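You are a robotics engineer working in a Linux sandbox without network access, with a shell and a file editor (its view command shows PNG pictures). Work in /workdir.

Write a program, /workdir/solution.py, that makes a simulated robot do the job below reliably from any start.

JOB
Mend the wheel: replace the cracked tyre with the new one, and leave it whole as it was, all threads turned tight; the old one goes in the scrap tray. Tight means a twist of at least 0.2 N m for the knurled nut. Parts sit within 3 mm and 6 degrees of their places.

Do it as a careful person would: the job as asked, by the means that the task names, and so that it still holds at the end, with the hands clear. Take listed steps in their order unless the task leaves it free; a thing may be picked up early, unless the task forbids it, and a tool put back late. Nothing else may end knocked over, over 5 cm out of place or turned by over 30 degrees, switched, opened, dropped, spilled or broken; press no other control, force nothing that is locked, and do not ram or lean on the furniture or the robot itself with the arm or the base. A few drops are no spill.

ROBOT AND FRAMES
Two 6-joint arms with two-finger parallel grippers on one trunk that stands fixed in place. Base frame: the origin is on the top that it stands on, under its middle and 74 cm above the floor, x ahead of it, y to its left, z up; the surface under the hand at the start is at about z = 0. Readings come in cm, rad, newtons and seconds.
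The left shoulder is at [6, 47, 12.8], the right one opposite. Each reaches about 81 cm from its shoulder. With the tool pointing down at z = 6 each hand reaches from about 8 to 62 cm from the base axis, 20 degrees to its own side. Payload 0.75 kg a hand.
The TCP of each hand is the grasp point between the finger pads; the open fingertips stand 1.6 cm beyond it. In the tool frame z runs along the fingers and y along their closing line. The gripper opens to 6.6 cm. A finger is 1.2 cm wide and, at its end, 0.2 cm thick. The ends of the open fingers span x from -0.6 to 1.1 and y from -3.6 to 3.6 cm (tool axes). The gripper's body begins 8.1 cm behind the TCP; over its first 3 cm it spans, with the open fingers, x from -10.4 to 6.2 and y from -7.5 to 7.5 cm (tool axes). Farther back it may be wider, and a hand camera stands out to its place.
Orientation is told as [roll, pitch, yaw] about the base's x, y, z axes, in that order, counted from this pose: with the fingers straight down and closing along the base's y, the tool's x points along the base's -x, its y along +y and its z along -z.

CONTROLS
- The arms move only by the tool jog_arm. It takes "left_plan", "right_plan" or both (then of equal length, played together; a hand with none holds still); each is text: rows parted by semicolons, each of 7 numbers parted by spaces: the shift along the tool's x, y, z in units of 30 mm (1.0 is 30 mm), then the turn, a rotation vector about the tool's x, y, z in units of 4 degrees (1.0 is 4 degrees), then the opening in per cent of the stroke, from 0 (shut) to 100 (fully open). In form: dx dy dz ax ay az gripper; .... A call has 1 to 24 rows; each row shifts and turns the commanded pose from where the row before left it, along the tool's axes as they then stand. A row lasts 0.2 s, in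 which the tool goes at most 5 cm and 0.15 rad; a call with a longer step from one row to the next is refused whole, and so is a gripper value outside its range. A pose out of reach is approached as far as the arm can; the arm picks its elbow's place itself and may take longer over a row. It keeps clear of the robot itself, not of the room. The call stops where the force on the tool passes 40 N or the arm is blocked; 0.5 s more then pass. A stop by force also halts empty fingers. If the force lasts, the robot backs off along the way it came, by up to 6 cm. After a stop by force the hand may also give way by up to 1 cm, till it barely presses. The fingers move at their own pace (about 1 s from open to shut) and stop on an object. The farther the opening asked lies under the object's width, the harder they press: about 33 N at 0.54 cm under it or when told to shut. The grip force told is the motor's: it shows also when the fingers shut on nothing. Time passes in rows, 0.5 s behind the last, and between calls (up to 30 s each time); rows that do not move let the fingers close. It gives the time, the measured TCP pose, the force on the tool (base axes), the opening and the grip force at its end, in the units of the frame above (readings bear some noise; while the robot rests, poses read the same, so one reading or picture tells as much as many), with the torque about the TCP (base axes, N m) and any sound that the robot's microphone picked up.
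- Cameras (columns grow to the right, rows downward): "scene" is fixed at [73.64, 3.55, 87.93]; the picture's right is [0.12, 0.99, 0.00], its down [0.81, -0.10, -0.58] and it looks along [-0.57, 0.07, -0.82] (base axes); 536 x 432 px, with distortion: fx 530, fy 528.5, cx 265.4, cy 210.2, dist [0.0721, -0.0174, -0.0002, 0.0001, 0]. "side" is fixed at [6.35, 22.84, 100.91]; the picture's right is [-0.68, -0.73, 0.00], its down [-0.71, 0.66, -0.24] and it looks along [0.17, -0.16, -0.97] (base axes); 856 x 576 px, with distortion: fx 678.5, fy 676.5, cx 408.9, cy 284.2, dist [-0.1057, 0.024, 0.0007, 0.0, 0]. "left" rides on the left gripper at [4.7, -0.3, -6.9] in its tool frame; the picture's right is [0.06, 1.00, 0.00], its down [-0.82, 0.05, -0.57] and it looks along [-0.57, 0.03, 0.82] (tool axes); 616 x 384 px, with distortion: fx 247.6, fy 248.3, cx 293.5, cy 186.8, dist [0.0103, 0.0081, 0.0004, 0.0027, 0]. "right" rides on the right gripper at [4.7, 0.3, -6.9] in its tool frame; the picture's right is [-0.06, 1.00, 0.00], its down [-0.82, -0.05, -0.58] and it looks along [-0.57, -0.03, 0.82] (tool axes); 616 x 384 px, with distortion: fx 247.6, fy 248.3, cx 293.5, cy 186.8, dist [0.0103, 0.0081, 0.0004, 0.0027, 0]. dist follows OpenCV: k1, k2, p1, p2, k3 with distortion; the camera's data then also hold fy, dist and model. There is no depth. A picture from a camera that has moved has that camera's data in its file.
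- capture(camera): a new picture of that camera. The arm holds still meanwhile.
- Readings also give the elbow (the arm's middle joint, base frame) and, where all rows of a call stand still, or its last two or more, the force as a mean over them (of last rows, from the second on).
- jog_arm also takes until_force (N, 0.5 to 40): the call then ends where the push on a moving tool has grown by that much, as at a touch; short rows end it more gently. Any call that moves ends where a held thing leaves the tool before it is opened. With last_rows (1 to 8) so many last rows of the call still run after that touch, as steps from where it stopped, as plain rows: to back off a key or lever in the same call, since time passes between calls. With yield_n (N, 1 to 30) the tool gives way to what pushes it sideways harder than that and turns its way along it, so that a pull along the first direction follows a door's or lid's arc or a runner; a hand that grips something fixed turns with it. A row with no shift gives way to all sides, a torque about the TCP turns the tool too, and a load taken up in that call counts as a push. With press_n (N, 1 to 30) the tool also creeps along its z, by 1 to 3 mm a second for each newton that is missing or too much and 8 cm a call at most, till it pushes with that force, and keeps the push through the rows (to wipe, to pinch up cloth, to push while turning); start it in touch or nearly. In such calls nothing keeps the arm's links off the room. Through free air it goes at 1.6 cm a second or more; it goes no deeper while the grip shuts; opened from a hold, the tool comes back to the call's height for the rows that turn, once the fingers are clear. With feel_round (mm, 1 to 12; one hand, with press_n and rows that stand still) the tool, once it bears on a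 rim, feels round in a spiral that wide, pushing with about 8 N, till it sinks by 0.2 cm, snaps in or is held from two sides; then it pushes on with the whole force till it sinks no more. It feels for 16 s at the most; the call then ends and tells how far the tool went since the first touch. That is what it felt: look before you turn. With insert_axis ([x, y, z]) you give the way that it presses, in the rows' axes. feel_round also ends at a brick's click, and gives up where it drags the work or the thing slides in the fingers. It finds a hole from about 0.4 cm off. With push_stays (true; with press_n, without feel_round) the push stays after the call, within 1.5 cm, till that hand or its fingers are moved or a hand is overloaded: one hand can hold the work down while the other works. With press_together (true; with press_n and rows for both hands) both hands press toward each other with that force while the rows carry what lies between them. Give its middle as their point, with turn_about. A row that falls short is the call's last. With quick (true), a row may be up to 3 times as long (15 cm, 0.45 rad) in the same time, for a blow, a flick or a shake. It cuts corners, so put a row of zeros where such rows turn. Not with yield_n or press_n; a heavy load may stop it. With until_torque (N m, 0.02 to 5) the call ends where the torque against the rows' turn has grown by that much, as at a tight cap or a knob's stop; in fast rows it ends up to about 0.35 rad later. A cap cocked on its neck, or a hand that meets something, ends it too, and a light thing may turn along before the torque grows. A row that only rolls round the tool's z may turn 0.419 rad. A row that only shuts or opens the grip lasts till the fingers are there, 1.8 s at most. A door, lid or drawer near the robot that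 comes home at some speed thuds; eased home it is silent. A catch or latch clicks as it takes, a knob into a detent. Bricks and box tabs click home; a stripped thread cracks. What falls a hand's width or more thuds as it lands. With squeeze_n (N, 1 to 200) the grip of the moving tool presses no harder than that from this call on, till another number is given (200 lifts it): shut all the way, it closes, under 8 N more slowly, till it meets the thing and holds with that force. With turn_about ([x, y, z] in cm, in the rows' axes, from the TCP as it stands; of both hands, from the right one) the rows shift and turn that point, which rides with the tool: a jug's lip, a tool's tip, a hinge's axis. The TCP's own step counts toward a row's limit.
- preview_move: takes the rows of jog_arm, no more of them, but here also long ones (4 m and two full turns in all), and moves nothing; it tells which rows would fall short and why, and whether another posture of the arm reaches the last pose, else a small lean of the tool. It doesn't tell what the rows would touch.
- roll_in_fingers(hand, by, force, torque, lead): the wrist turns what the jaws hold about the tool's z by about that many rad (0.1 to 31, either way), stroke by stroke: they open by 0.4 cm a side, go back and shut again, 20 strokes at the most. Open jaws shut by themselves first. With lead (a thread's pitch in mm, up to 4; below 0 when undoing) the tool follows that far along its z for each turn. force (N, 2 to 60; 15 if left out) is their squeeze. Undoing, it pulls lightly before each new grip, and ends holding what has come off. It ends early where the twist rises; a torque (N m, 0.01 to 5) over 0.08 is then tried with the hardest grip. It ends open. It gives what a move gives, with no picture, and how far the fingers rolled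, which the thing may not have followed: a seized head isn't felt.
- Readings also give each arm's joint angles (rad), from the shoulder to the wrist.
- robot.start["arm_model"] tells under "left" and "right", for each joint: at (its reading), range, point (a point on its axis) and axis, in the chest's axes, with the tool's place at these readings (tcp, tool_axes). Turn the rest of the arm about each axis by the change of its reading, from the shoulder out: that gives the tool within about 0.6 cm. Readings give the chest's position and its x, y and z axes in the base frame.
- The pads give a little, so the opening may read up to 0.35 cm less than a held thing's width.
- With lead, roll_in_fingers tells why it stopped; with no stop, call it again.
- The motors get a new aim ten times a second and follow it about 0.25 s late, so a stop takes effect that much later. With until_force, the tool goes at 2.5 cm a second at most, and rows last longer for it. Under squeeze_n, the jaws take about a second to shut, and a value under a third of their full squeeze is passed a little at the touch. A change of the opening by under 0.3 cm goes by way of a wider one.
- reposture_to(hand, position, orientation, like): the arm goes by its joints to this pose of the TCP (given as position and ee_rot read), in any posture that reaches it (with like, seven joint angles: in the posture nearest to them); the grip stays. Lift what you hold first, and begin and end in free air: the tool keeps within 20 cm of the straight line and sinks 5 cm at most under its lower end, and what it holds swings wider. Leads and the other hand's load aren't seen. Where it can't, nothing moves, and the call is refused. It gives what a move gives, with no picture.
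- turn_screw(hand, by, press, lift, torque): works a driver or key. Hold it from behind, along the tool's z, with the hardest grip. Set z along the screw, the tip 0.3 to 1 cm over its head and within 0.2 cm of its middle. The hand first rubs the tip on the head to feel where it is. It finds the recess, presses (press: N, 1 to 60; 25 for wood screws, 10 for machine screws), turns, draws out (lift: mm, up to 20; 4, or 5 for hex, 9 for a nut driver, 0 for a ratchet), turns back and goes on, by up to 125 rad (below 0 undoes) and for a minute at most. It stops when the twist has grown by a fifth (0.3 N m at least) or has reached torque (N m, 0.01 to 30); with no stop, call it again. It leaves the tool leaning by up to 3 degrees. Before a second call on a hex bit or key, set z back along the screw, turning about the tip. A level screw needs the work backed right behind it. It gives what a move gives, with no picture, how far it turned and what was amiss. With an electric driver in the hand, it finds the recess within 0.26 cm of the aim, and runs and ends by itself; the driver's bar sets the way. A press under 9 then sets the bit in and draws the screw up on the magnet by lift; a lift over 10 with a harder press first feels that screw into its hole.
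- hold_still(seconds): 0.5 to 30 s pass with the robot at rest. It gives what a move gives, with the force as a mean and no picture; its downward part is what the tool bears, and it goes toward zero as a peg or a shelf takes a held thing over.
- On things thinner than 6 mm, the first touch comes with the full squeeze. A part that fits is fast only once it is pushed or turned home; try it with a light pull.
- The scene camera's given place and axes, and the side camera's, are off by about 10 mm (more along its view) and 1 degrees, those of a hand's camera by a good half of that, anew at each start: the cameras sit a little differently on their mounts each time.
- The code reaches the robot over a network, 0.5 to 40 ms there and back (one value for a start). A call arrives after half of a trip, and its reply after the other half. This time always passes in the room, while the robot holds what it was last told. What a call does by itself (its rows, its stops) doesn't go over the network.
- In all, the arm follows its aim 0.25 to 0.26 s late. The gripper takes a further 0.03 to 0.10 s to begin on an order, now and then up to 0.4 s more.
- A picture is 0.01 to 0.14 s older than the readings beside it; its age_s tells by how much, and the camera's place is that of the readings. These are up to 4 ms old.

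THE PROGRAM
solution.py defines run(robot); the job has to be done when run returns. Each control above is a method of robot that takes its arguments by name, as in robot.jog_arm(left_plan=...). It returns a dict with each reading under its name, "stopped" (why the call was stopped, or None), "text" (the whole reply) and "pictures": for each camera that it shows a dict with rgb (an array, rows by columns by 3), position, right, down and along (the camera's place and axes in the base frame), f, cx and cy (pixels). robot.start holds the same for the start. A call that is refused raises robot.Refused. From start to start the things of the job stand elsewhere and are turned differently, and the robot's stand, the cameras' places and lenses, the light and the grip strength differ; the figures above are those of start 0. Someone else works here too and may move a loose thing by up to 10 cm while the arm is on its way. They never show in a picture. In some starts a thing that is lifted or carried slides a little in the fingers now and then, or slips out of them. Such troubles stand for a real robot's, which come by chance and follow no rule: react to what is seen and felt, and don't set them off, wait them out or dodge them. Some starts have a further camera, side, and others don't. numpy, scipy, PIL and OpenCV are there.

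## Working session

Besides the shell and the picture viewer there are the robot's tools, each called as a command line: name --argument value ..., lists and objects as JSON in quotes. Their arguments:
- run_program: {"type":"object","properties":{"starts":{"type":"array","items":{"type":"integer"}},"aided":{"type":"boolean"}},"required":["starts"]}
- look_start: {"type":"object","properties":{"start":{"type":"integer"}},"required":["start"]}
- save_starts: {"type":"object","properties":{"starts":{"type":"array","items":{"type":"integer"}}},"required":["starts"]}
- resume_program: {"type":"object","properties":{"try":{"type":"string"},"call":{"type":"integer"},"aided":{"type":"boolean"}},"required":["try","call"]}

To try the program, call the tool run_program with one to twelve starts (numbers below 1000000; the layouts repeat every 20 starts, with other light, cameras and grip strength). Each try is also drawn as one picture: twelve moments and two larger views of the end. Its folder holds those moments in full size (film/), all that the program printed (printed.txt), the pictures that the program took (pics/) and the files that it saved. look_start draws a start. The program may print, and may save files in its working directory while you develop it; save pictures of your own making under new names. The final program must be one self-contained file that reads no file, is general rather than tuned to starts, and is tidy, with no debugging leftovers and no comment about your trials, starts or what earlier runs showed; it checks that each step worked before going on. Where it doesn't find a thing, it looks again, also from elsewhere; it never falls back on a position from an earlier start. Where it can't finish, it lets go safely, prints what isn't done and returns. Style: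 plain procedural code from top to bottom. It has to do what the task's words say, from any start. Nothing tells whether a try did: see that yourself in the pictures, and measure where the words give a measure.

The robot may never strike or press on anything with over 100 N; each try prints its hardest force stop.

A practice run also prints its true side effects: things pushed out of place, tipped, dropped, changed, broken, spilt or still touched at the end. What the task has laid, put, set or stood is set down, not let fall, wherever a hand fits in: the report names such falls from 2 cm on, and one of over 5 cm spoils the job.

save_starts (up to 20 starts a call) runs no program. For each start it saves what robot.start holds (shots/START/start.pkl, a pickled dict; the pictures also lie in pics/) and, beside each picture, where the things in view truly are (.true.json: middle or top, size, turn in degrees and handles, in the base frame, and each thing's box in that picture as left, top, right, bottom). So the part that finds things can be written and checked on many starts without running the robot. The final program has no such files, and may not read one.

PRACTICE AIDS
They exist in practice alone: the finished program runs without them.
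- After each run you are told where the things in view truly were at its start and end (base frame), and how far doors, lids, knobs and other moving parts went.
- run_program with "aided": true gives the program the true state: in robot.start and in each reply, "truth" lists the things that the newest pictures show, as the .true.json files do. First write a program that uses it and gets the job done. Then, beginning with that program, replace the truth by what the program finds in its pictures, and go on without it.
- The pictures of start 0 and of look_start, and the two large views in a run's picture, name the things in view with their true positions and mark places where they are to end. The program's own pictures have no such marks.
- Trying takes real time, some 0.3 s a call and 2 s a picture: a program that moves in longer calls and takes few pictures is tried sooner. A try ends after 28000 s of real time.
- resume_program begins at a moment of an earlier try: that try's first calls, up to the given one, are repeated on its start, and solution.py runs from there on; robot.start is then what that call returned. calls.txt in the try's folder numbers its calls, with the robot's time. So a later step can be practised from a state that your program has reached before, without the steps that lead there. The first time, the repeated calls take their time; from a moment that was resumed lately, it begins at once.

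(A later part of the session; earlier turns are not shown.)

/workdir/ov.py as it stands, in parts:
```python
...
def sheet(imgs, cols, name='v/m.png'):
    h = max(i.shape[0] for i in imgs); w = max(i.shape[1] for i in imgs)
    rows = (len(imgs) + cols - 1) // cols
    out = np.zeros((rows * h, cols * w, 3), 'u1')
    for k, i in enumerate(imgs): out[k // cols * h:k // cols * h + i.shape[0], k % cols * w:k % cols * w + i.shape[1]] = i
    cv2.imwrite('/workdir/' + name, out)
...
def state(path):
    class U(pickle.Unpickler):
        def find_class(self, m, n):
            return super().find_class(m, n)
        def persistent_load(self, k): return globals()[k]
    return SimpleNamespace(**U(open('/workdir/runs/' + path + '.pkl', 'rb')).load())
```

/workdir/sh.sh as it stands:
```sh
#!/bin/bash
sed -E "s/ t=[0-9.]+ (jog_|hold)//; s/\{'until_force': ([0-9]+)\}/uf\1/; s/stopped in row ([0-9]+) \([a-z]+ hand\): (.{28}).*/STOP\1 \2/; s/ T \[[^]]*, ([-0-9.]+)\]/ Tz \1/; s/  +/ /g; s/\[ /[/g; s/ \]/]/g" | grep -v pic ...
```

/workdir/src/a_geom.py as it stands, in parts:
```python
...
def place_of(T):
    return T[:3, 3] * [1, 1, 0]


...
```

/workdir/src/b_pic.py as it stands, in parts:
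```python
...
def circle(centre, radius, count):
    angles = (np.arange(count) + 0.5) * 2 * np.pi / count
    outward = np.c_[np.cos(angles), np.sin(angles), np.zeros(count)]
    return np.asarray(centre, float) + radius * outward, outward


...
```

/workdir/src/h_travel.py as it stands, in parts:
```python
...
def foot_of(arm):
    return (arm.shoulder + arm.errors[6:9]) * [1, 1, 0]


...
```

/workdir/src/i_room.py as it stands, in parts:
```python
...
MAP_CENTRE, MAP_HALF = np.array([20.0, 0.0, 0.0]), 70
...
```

View /workdir/v/m.png

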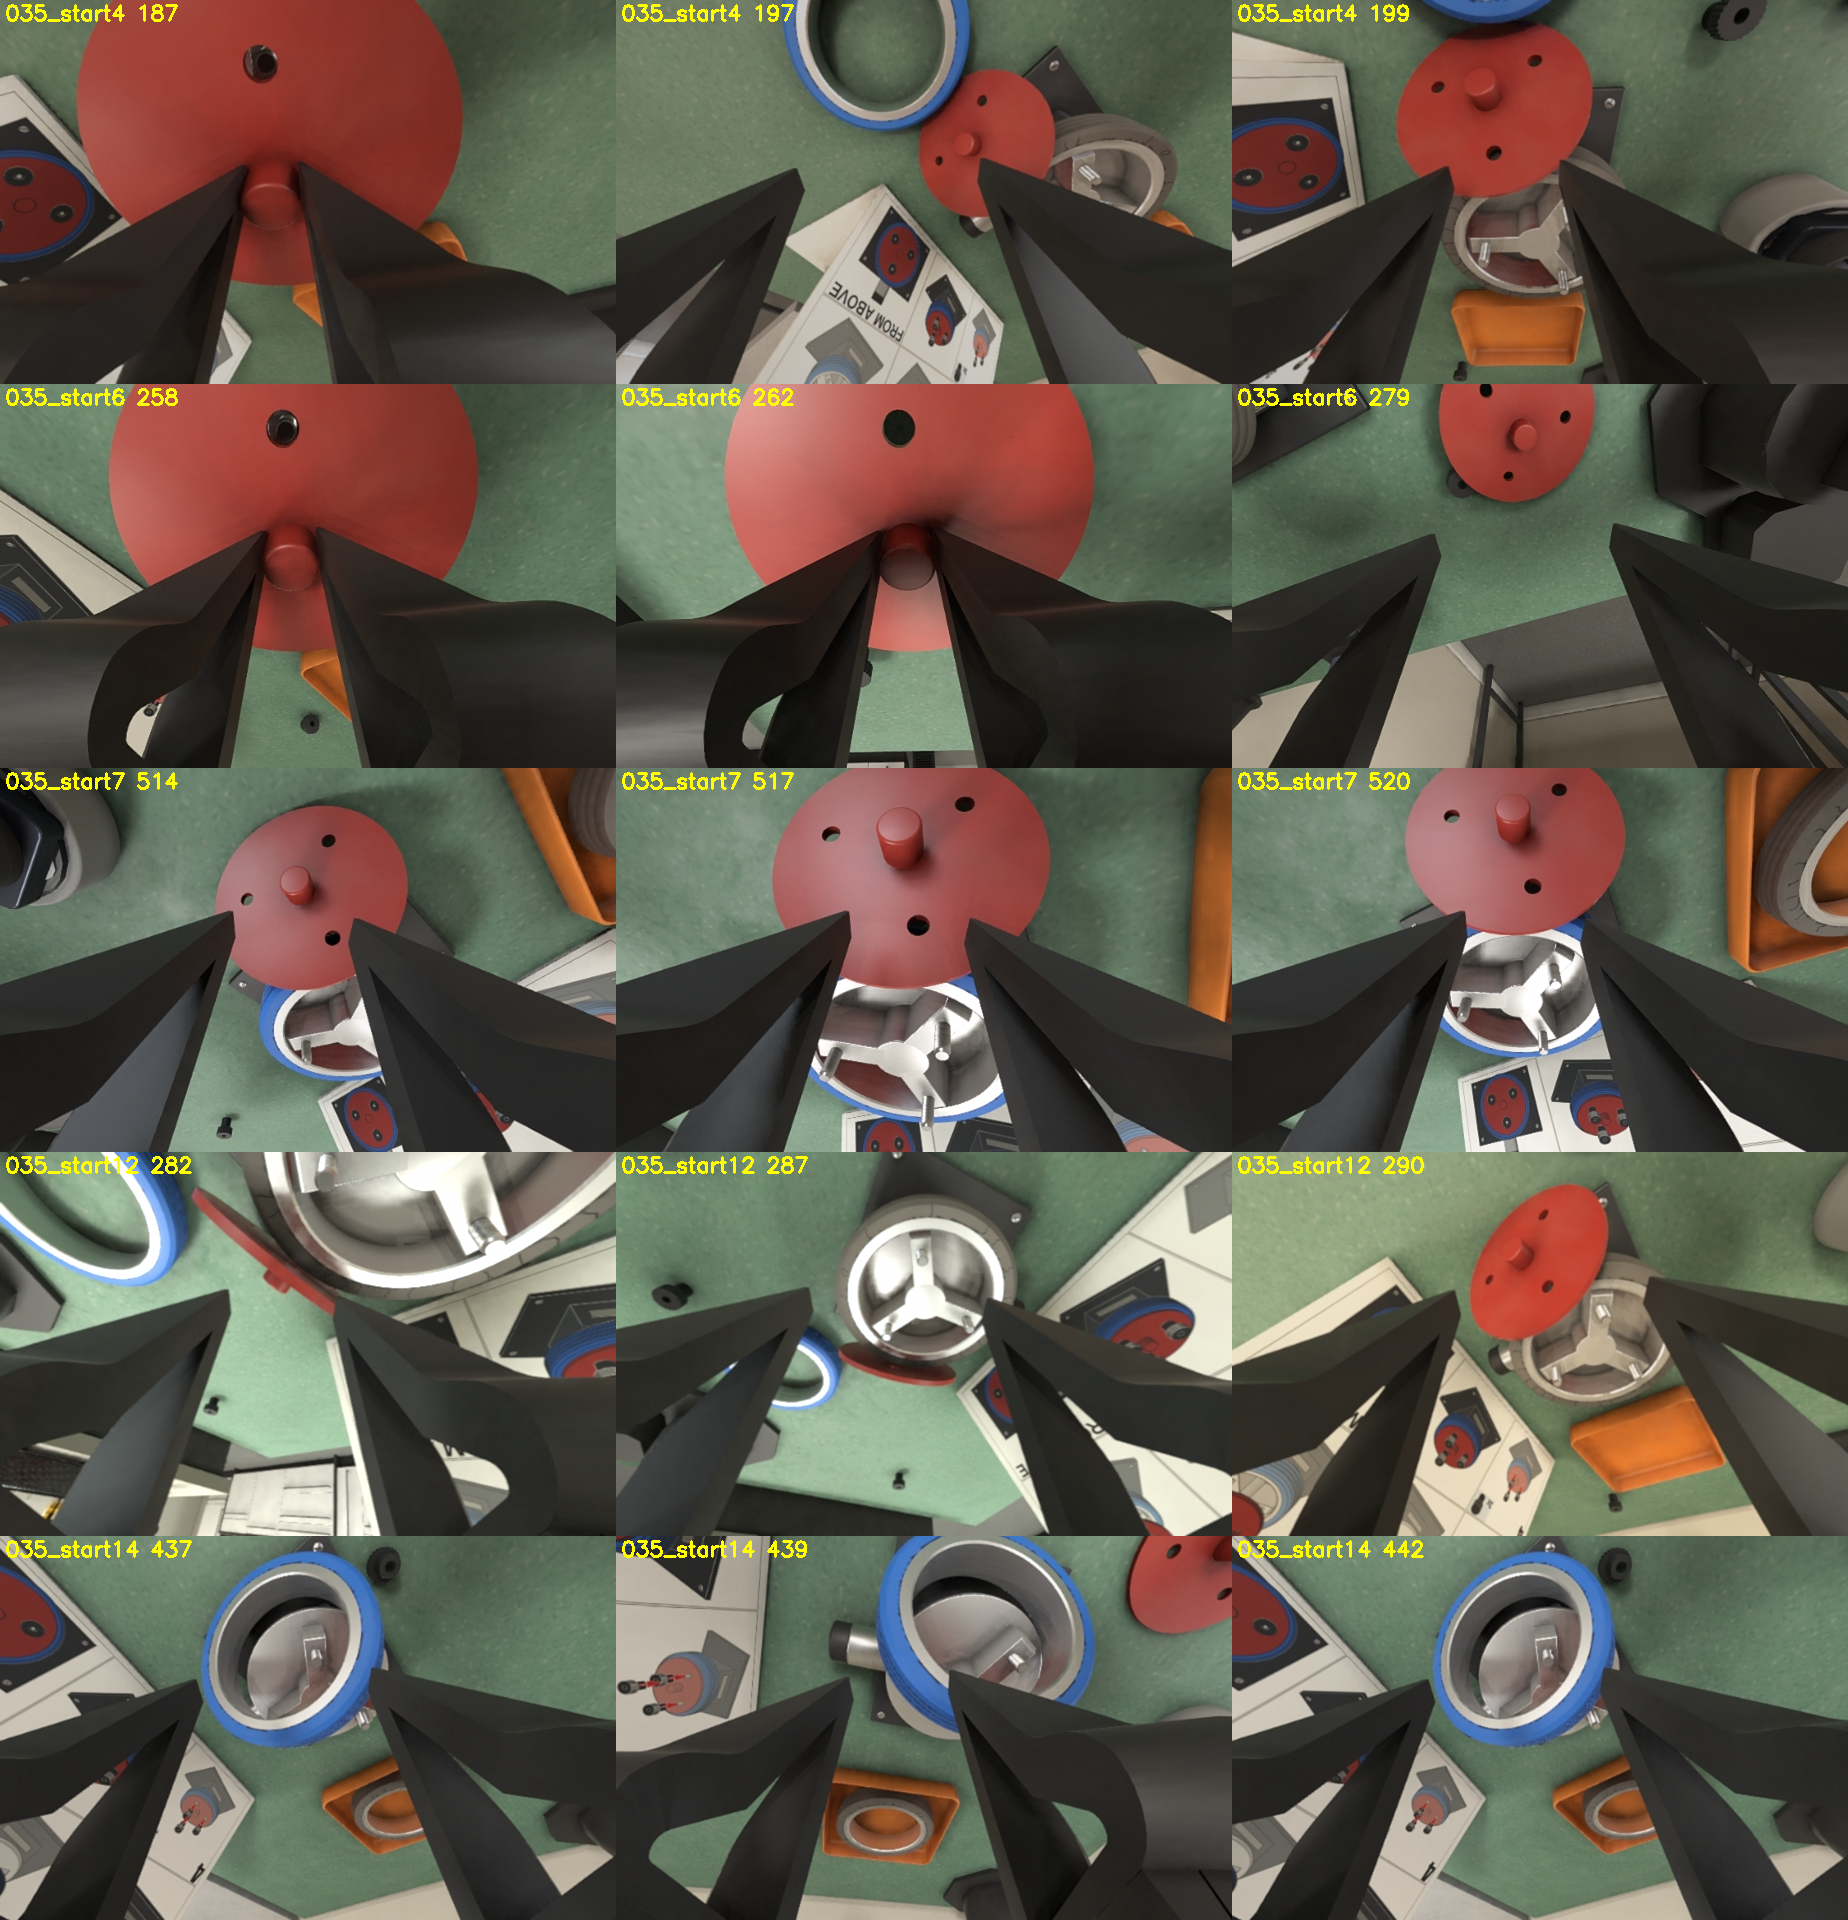

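View /workdir/runs/035_start6/film.png

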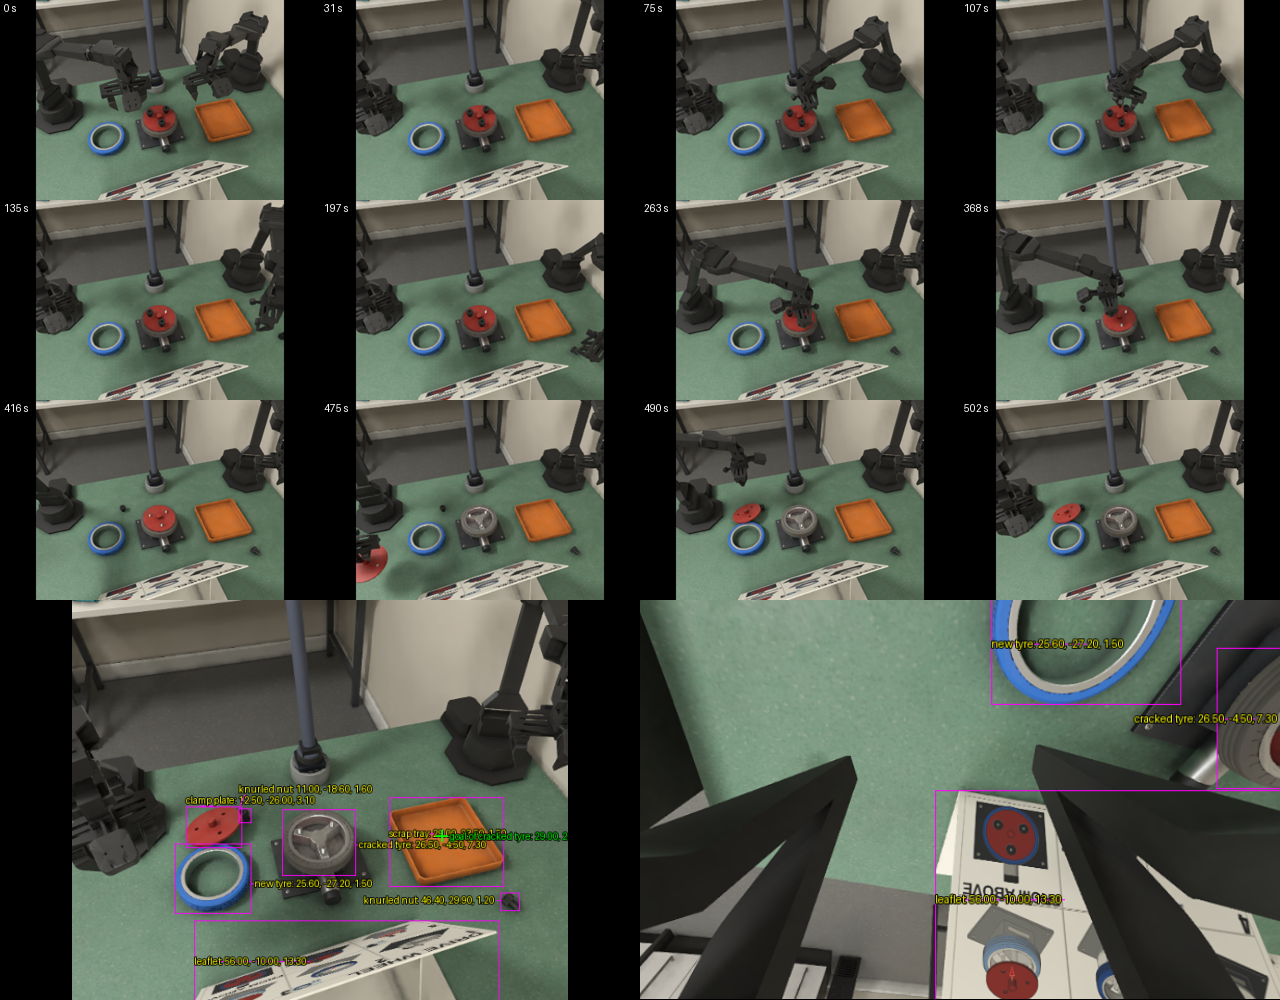

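```bash
cd /workdir && awk '/^#80 /,/^#100 /' runs/035_start6/dbg.txt | ./sh.sh 210 | grep -v "cand\| down"; sed -n '84,93p' runs/035_start6/calls.txt | cut -c1-200; echo; awk '/STATE drop183/,0' runs/035_start12/dbg.txt | ./sh.sh 130 | grep -E "found|grip|see|held|SEARCH|STOP" | head -50
```

```text
#80 l [36.75 34.28 20.09] yaw -21.4 lean [0.2 -0.2] F [4.5 -1.7 1.6] Tz -0.01 gap 6.61 0.1 
 found nut 101 1.00 [43.86 44.66 2.7] tilt 179.7
 grip left [43.74 44.25 2.07] yaw 75 lean 45 -45.1
#82 l [43.77 44.07 15.82] yaw 74.5 lean [-0.4 -0.4] F [-4.6 0.1 -0.8] Tz 0.02 gap 4.4 0.0 
 found nut 89 0.99 [43.79 44.64 2.65] tilt 179.5
 grip left [43.52 44.99 2.02] yaw -51 lean 45 -44.9
#84 l [42.6 45.61 15.77] yaw 12.1 lean [-0.2 0.] F [5.1 0.7 1.] Tz -0.04 gap 4.4 0.1 
#85 l [41.82 46.31 16.3] yaw -52.4 lean [25.2 -32.5] F [1.4 -0.9 3.1] Tz 0.02 gap 4.4 0.1 the left forearm leant on something, up to 16 N
#86 l [41.63 46.28 15.12] yaw -52.2 lean [24.6 -32.6] F [-0.6 0.1 -2.9] Tz 0.03 gap 4.4 0.1 the left forearm leant on something, up to 18 N | STOP3 the arm was blocked; the com
 see nut 0 0.00 [43.79 44.64 2.65] tilt 179.5
 grip left [43.52 44.99 2.02] yaw -51 lean 45 -44.9
#88 l [41.78 46.28 16.35] yaw -52.7 lean [25. -32.6] F [0.3 -0.2 -2.3] Tz 0.08 gap 4.4 0.1 
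#89 l [43.49 45.12 15.95] yaw -50.6 lean [-0.3 0.5] F [-4.4 1. -1.2] Tz 0.04 gap 4.4 0.0 
 found nut 87 0.97 [43.84 44.74 2.69] tilt 179.9
 grip left [43.57 45.07 2.06] yaw -49 lean 45 -45.0
#91 l [41.92 46.7 15.65] yaw -49.6 lean [25.4 -31.4] F [4.4 0.8 0.] Tz 0.07 gap 4.4 0.0 the left forearm leant on something, up to 9 N
#92 l [41.58 47.11 9.67] yaw -50.1 lean [26. -30.8] F [0.7 0.1 -3.1] Tz 0.14 gap 4.4 0.2 the left forearm leant on something, up to 18 N | STOP5 the arm was blocked; the com
 see nut 89 0.95 [43.68 44.9 2.66] tilt 179.6
#94 l [41.94 47.12 4.88] yaw -50.4 lean [26.3 -31.2] F [0.4 -0.2 2.3] Tz -0.07 gap 4.4 0.0 
#95 l [41.84 47.11 4.54] yaw -48.9 lean [26.4 -31.] F [-0.1 1. 2.5] Tz -0.13 gap 4.4 0.1 
#96 l [43.38 45.34 2.07] yaw -48.5 lean [26.6 -30.8] F [-2.5 -1.4 2.] Tz -0.12 gap 4.4 0.1 uf10 
 see nut 76 0.76 [43.7 44.85 2.46] tilt 179.5
#98 l [43.49 45.04 1.86] yaw -49.0 lean [25.9 -31.4] F [-2.7 -1.2 1.3] Tz 0.14 gap 4.4 0.0 
#99 l [43.33 45.14 1.81] yaw -49.1 lean [25.7 -31.3] F [2.3 1.2 -2.9] Tz -0.02 gap 4.4 0.1 
#100 l [43.3 45.18 1.82] yaw -49.1 lean [25.8 -31.2] F [3.6 1.8 0.2] Tz -0.1 gap 2.53 32.7 {'squeeze_n': 200} 
84 155.6 s jog_arm
85 158.7 s jog_arm
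86 159.8 s jog_arm
87 159.8 s capture
88 161.0 s jog_arm
89 163.5 s jog_arm
90 163.5 s capture
91 166.5 s jog_arm
92 168.0 s jog_arm
93 168.0 s capture

 SEARCH plate [('new tyre', [15.1, -24.8, 1.5], 131.0, 0), ('clamp pla', [27.8, -14.3, 6.4], -121.0, 64), ('knurled n', [42.3, -48
 found plate 102 0.66 [26.63 -12.48 6.38] tilt 20.0
 grip right [27.38 -12.23 8.54] yaw 94 lean 20 9.4
 SEARCH plate [('new tyre', [15.1, -24.8, 1.5], 131.0, 0), ('clamp pla', [27.8, -14.3, 6.4], -121.0, 64), ('knurled n', [42.3, -48
 found plate 98 0.60 [26. -12.22 6.25] tilt 34.0
 grip right [25.32 -11.14 8.16] yaw -28 lean 34 8.6
 SEARCH plate [('new tyre', [15.1, -24.8, 1.5], 131.0, 0), ('clamp pla', [27.8, -14.3, 6.4], -121.0, 64), ('knurled n', [42.3, -48
 found plate 97 0.60 [25.96 -12.25 6.24] tilt 35.9
 grip right [25.2 -11.14 8.1] yaw -39 lean 36 8.3
 SEARCH plate [('new tyre', [15.1, -24.8, 1.5], 131.0, 0), ('clamp pla', [27.8, -14.3, 6.4], -121.0, 64), ('knurled n', [42.3, -48
 found plate 99 0.61 [25.97 -12.24 6.22] tilt 36.6
 grip right [25.22 -11.1 8.06] yaw -36 lean 37 8.0
 SEARCH plate [('new tyre', [15.1, -24.8, 1.5], 131.0, 0), ('clamp pla', [27.8, -14.3, 6.4], -121.0, 64), ('knurled n', [42.3, -48
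 found plate 98 0.61 [26. -12.26 6.24] tilt 36.4
 grip right [25.25 -11.12 8.09] yaw -33 lean 36 7.7
 SEARCH plate [('new tyre', [15.1, -24.8, 1.5], 131.0, 0), ('clamp pla', [27.8, -14.3, 6.4], -121.0, 64), ('knurled n', [42.3, -48
 found plate 100 0.62 [25.99 -12.3 6.2] tilt 36.0
 grip right [25.21 -11.19 8.06] yaw -38 lean 36 10.3
 SEARCH plate [('new tyre', [15.1, -24.8, 1.5], 131.0, 0), ('clamp pla', [27.8, -14.3, 6.4], -121.0, 64), ('knurled n', [42.3, -48
 found plate 98 0.61 [25.99 -12.24 6.22] tilt 35.7
 grip right [25.27 -11.11 8.09] yaw -45 lean 36 9.8
 SEARCH plate [('new tyre', [15.1, -24.8, 1.5], 131.0, 0), ('clamp pla', [27.8, -14.3, 6.4], -121.0, 64), ('knurled n', [42.3, -48
 found plate 102 0.63 [26. -12.26 6.22] tilt 34.9
 grip right [25.25 -11.17 8.11] yaw -39 lean 35 10.9
 SEARCH plate [('new tyre', [15.1, -24.8, 1.5], 131.0, 0), ('clamp pla', [27.8, -14.3, 6.4], -121.0, 64), ('knurled n', [42.3, -48
 found plate 99 0.61 [25.98 -12.27 6.21] tilt 36.7
 grip right [25.23 -11.11 8.05] yaw -47 lean 37 10.1
 SEARCH plate [('new tyre', [15.1, -24.8, 1.5], 131.0, 0), ('clamp pla', [27.8, -14.3, 6.4], -121.0, 64), ('knurled n', [42.3, -48
 found plate 103 0.63 [26.74 -12.43 6.3] tilt 32.2
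 grip right [27.79 -11.81 8.25] yaw 15 lean 32 7.1
 SEARCH plate [('new tyre', [15.1, -24.8, 1.5], 131.0, 0), ('clamp pla', [27.8, -14.3, 6.4], -121.0, 64), ('knurled n', [42.3, -48
 found plate 101 0.63 [26.5 -12.19 6.19] tilt 36.1
 grip left [26.96 -10.91 8.05] yaw -134 lean 36 -24.3
 SEARCH plate [('new tyre', [15.1, -24.8, 1.5], 131.0, 0), ('clamp pla', [27.8, -14.3, 6.4], -121.0, 64), ('knurled n', [42.3, -48
 found plate 99 0.61 [25.98 -12.2 6.22] tilt 36.1
 grip left [25.25 -11.06 8.08] yaw -45 lean 36 11.2
 SEARCH plate [('new tyre', [15.1, -24.8, 1.5], 131.0, 0), ('clamp pla', [27.8, -14.3, 6.4], -121.0, 64), ('knurled n', [42.3, -48
 found plate 98 0.60 [25.98 -12.26 6.22] tilt 36.5
```

```bash
cd /workdir && awk '/STATE drop379/,0' runs/035_start14/dbg.txt | ./sh.sh 150 | grep -v "cand\| down" | head -40; for r in 035_start14:254 035_start4:146 035_start8:227; do d=${r%:*}; n=${r#*:}; grep -B9 "STATE drop$n" runs/$d/dbg.txt | ./sh.sh 200 | grep -v " down"; echo; done
```

```text
STATE drop379 after call 379
 SEARCH new tyre [('new tyre', [31.7, -9.2, 7.5], 38.0, 49), ('clamp pla', [12.9, -17.6, 1.1], -76.0, 0), ('knurled n', [38.6, -47.3, 1.4], -7.0, 0), 
#381 r [28.9 -16.01 20.45] yaw 56.0 lean [0.6 0.4] F [-4.1 -4.9 -1.8] Tz 0.01 gap 6.6 0.2 
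 found new tyre 246 1.00 [32.63 -9.15 6.5] tilt 48.4
 grip right [38.76 -9.36 9.68] yaw 99 lean 48 16.6
#383 r [38.82 -9.39 17.82] yaw 99.1 lean [-0. 0.1] F [-5.2 -6.4 -3.] Tz -0.02 gap 3.81 0.0 
 SEARCH new tyre [('new tyre', [31.7, -9.2, 7.5], 38.0, 49), ('clamp pla', [12.9, -17.6, 1.1], -76.0, 0), ('knurled n', [38.6, -47.3, 1.4], -7.0, 0), 
#386 r [31.05 -11.69 19.94] yaw 57.1 lean [0.1 -0.1] F [3.3 6.2 1.4] Tz -0.01 gap 6.6 0.1 
 found new tyre 212 0.86 [32.65 -9.18 6.51] tilt 48.2
 grip right [38.84 -9.48 9.55] yaw 98 lean 48 16.2
#388 r [38.89 -9.43 17.41] yaw 98.2 lean [-0.3 0.1] F [-5.3 -6.9 -3.3] Tz -0.02 gap 3.82 0.0 
 SEARCH new tyre [('new tyre', [31.7, -9.2, 7.5], 38.0, 49), ('clamp pla', [12.9, -17.6, 1.1], -76.0, 0), ('knurled n', [38.6, -47.3, 1.4], -7.0, 0), 
#391 r [31.03 -11.88 20.07] yaw 57.1 lean [0.1 0.2] F [4. 6.4 1.2] Tz -0.02 gap 6.59 0.0 
 found new tyre 211 0.85 [32.65 -9.17 6.5] tilt 48.2
 grip right [38.16 -8.5 10.61] yaw 109 lean 48 16.1
#393 r [38.15 -8.56 18.46] yaw 108.5 lean [-0.1 -0.1] F [-5.6 -6.4 -3.3] Tz -0.03 gap 3.79 0.0 
 SEARCH new tyre [('new tyre', [31.7, -9.2, 7.5], 38.0, 49), ('clamp pla', [12.9, -17.6, 1.1], -76.0, 0), ('knurled n', [38.6, -47.3, 1.4], -7.0, 0), 
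#396 r [31.01 -11.66 20.08] yaw 57.1 lean [0.2 0.3] F [3.6 5. 0.7] Tz 0.0 gap 6.61 0.0 
 found new tyre 209 0.85 [32.67 -9.16 6.5] tilt 48.3
 grip right [38.22 -8.53 10.56] yaw 108 lean 48 16.2
#398 r [38.2 -8.69 18.35] yaw 108.1 lean [-0.2 -0.1] F [-4.8 -7.3 -3.1] Tz -0.03 gap 3.81 0.0 
 SEARCH new tyre [('new tyre', [31.7, -9.2, 7.5], 38.0, 49), ('clamp pla', [12.9, -17.6, 1.1], -76.0, 0), ('knurled n', [38.6, -47.3, 1.4], -7.0, 0), 
#401 r [31.01 -11.63 20.12] yaw 57.2 lean [0. 0.1] F [4. 5.8 1.6] Tz 0.04 gap 6.6 0.0 
 found new tyre 210 0.85 [32.66 -9.14 6.5] tilt 48.2
 grip right [38.24 -8.53 10.52] yaw 108 lean 48 16.2
#403 r [38.26 -8.7 18.39] yaw 107.5 lean [-0.2 -0.1] F [-5.5 -6.8 -3.1] Tz -0.03 gap 3.79 0.1 
 SEARCH new tyre [('new tyre', [31.7, -9.2, 7.5], 38.0, 49), ('clamp pla', [12.9, -17.6, 1.1], -76.0, 0), ('knurled n', [38.6, -47.3, 1.4], -7.0, 0), 
#406 r [31.03 -11.51 20.01] yaw 57.4 lean [0.1 0.] F [4.7 5.4 1.4] Tz 0.02 gap 6.6 0.0 
 found new tyre 205 0.85 [32.66 -9.16 6.5] tilt 48.2
 grip right [38.25 -8.58 10.5] yaw 108 lean 48 16.3
#408 r [38.31 -8.75 18.38] yaw 107.1 lean [-0.2 0.] F [-5.1 -6.7 -2.7] Tz -0.03 gap 3.79 0.1 
 SEARCH new tyre [('new tyre', [31.7, -9.2, 7.5], 38.0, 49), ('clamp pla', [12.9, -17.6, 1.1], -76.0, 0), ('knurled n', [38.6, -47.3, 1.4], -7.0, 0), 
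#411 r [31.03 -11.78 20.04] yaw 57.2 lean [0.1 0.] F [3.4 5.4 2.] Tz 0.04 gap 6.6 0.0 
 found new tyre 214 0.87 [32.66 -9.15 6.51] tilt 48.3
 grip right [38.26 -8.58 10.51] yaw 107 lean 48 16.3
#413 r [38.18 -8.54 18.38] yaw 107.2 lean [-0.2 0.1] F [-4.9 -6.4 -2.9] Tz 0.01 gap 3.78 0.1 
 SEARCH new tyre [('new tyre', [31.7, -9.2, 7.5], 38.0, 49), ('clamp pla', [12.9, -17.6, 1.1], -76.0, 0), ('knurled n', [38.6, -47.3, 1.4], -7.0, 0), 
#416 r [31.08 -11.75 20.07] yaw 57.2 lean [0.1 0.2] F [4.8 6.7 2.6] Tz 0.01 gap 6.58 0.0 
 found new tyre 213 0.87 [32.66 -9.15 6.49] tilt 48.3
 grip right [38.27 -8.59 10.48] yaw 107 lean 48 16.3
 see new tyre 68 0.88 [28.76 -33.36 -0.02] tilt 1.5
#249 r [30.74 -39.7 1.81] yaw 15.0 lean [1.1 1.4] F [-0.1 -0.1 3.] Tz -0.01 gap 1.87 33.2 {'squeeze_n': 200} 
 held new tyre 51 0.91 [-0.06 -0.1 -0.12 -0.08 -0.19 -0.] tilt 0.4
#251 r [30.72 -39.85 15.68] yaw 14.8 lean [0.6 1.4] F [-1.8 0.1 0.] Tz 0.0 gap 0.0 25.7 STOP8 the held thing left the tool
 ASTRAY new tyre [('new tyre', [27.9, -34.0, 1.5], 38.0, 0), ('clamp pla', [12.9, -17.6, 1.1], -76.0, 0), ('knurled n', [38.6, -47.3, 1.4], -7.0, 0), ('knurled n', [16.6, 16.8, 1.4], 88.0, 0), ('knurl
#253 r [30.73 -39.85 15.68] yaw 14.9 lean [0.7 1.2] F [-1.3 -1.2 -0.5] Tz 0.02 gap 3.8 0.1 
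#254 r [30.73 -39.85 15.68] yaw 14.9 lean [0.7 1.2] F [-1.2 -1.1 -0.4] Tz -0.01 gap 3.8 0.1 
STATE drop254 after call 254

#139 r [24.43 -6.25 14.59] yaw 63.6 lean [-0.2 0.2] F [0.5 0.9 -3.2] Tz 0.0 gap 2.54 31.9 uf12 
 held nut 57 0.83 [0. 0.01 0. -0.16 0.09 -0.] tilt 1.3
#141 r [24.43 -6.28 16.04] yaw 63.5 lean [-0.1 0.3] F [0.1 -0.3 -3.9] Tz 0.0 gap 2.54 31.9 
#142 r [4.03 -18.01 16.09] yaw 89.6 lean [1.6 2.1] F [-0.5 3.7 -0.4] Tz 0.01 gap 2.54 30.8 
#143 r [3.94 -17.91 6.52] yaw 90.3 lean [-0. 1.] F [-0.2 -0.3 -0.4] Tz 0.03 gap 0.0 25.0 STOP6 the held thing left the tool
 ASTRAY nut [('new tyre', [29.5, -26.2, 1.5], -115.0, 0), ('clamp pla', [26.5, -4.5, 9.9], -90.0, 0), ('knurled n', [13.5, -18.5, 1.4], 107.0, 0), ('knurled n', [41.4, 39.6, 1.4], 151.0, 0), ('knurled
#145 r [3.94 -17.91 6.52] yaw 90.3 lean [0. 1.] F [0.1 -0.3 -0.1] Tz 0.0 gap 4.44 0.1 
#146 r [3.94 -17.91 6.52] yaw 90.3 lean [0. 1.] F [0. -0.5 -1.6] Tz -0.01 gap 4.44 0.1 
STATE drop146 after call 146

#220 l [28.96 1.79 9.67] yaw -28.8 lean [-0.3 0.1] F [0.9 -1.2 -6.] Tz 0.03 gap 1.87 33.1 uf15 
#221 l [28.93 1.91 10.22] yaw -28.4 lean [-0. 0.6] F [3.1 -5.1 -12.6] Tz 0.06 gap 1.88 33.2 uf15 
#222 l [28.94 1.93 11.64] yaw -28.8 lean [-0. 0.5] F [0.5 -2.3 -6.5] Tz 0.05 gap 1.89 33.1 uf15 
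 held cracked tyre 32 1.00 [0.15 -0.05 0.09 -0.52 2.08 -0.04] tilt 2.3
#224 l [29.05 1.9 15.79] yaw -28.7 lean [-0.4 0.1] F [-1.1 1.9 -1.] Tz 0.02 gap 0.0 25.5 
 ASTRAY cracked tyre [('new tyre', [25.5, -26.5, 1.5], -33.0, 0), ('clamp pla', [45.3, -33.9, 1.1], -136.0, 0), ('knurled n', [37.3, -46.0, 1.4], 43.0, 0), ('knurled n', [13.2, -17.5, 1.4], 103.0, 0),
#226 l [28.99 1.86 15.93] yaw -28.7 lean [-0.4 0.] F [1.1 0.1 0.1] Tz 0.02 gap 3.78 0.0 
#227 l [28.99 1.86 15.94] yaw -28.7 lean [-0.4 0.] F [0.4 -1.2 -1.] Tz -0.02 gap 3.78 0.1 
STATE drop227 after call 227
```

```bash
cd /workdir && cat > t14.py <<'EOF'
from ov import *
import glob
ims=[]
for d in sorted(glob.glob('runs/035_*'))+sorted(glob.glob('runs/034_*'))[:4]:
    job=state(d[5:]+'/step1')
    h=job.headroom; f=job.free
    im=np.zeros(h.shape+(3,),'u1'); im[...,1]=np.where(f>0,120,0); im[...,2]=np.where(h>7,200,0); im[...,0]=np.where(h>0,150,0)
    im=cv2.resize(im,None,fx=3,fy=3,interpolation=cv2.INTER_NEAREST)
    def px(p): return tuple(int(v) for v in ((np.array(p)[1::-1]-MAP_CENTRE[1::-1]+MAP_HALF)*3))
    for a in job.arms.values(): cv2.circle(im,px(foot_of(a)),24,(255,255,255),1); cv2.circle(im,px(foot_of(a)),60,(255,255,255),1)
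    for p in job.parts:
        for s in p.spots: cv2.circle(im,px(s),int(3*p.kind.radius),Y,-1)
    cv2.circle(im,px(place_of(job.wheel)),23,C,2); cv2.circle(im,px(place_of(job.tray)),28,C,1); cv2.circle(im,px(place_of(job.new_tyre.pose)),23,(255,0,0),2)
    cv2.putText(im,d[5:],(5,20),0,0.6,Y,1); ims.append(im)
sheet(ims,4)
EOF
python3 t14.py
```

```text
(no output)
```

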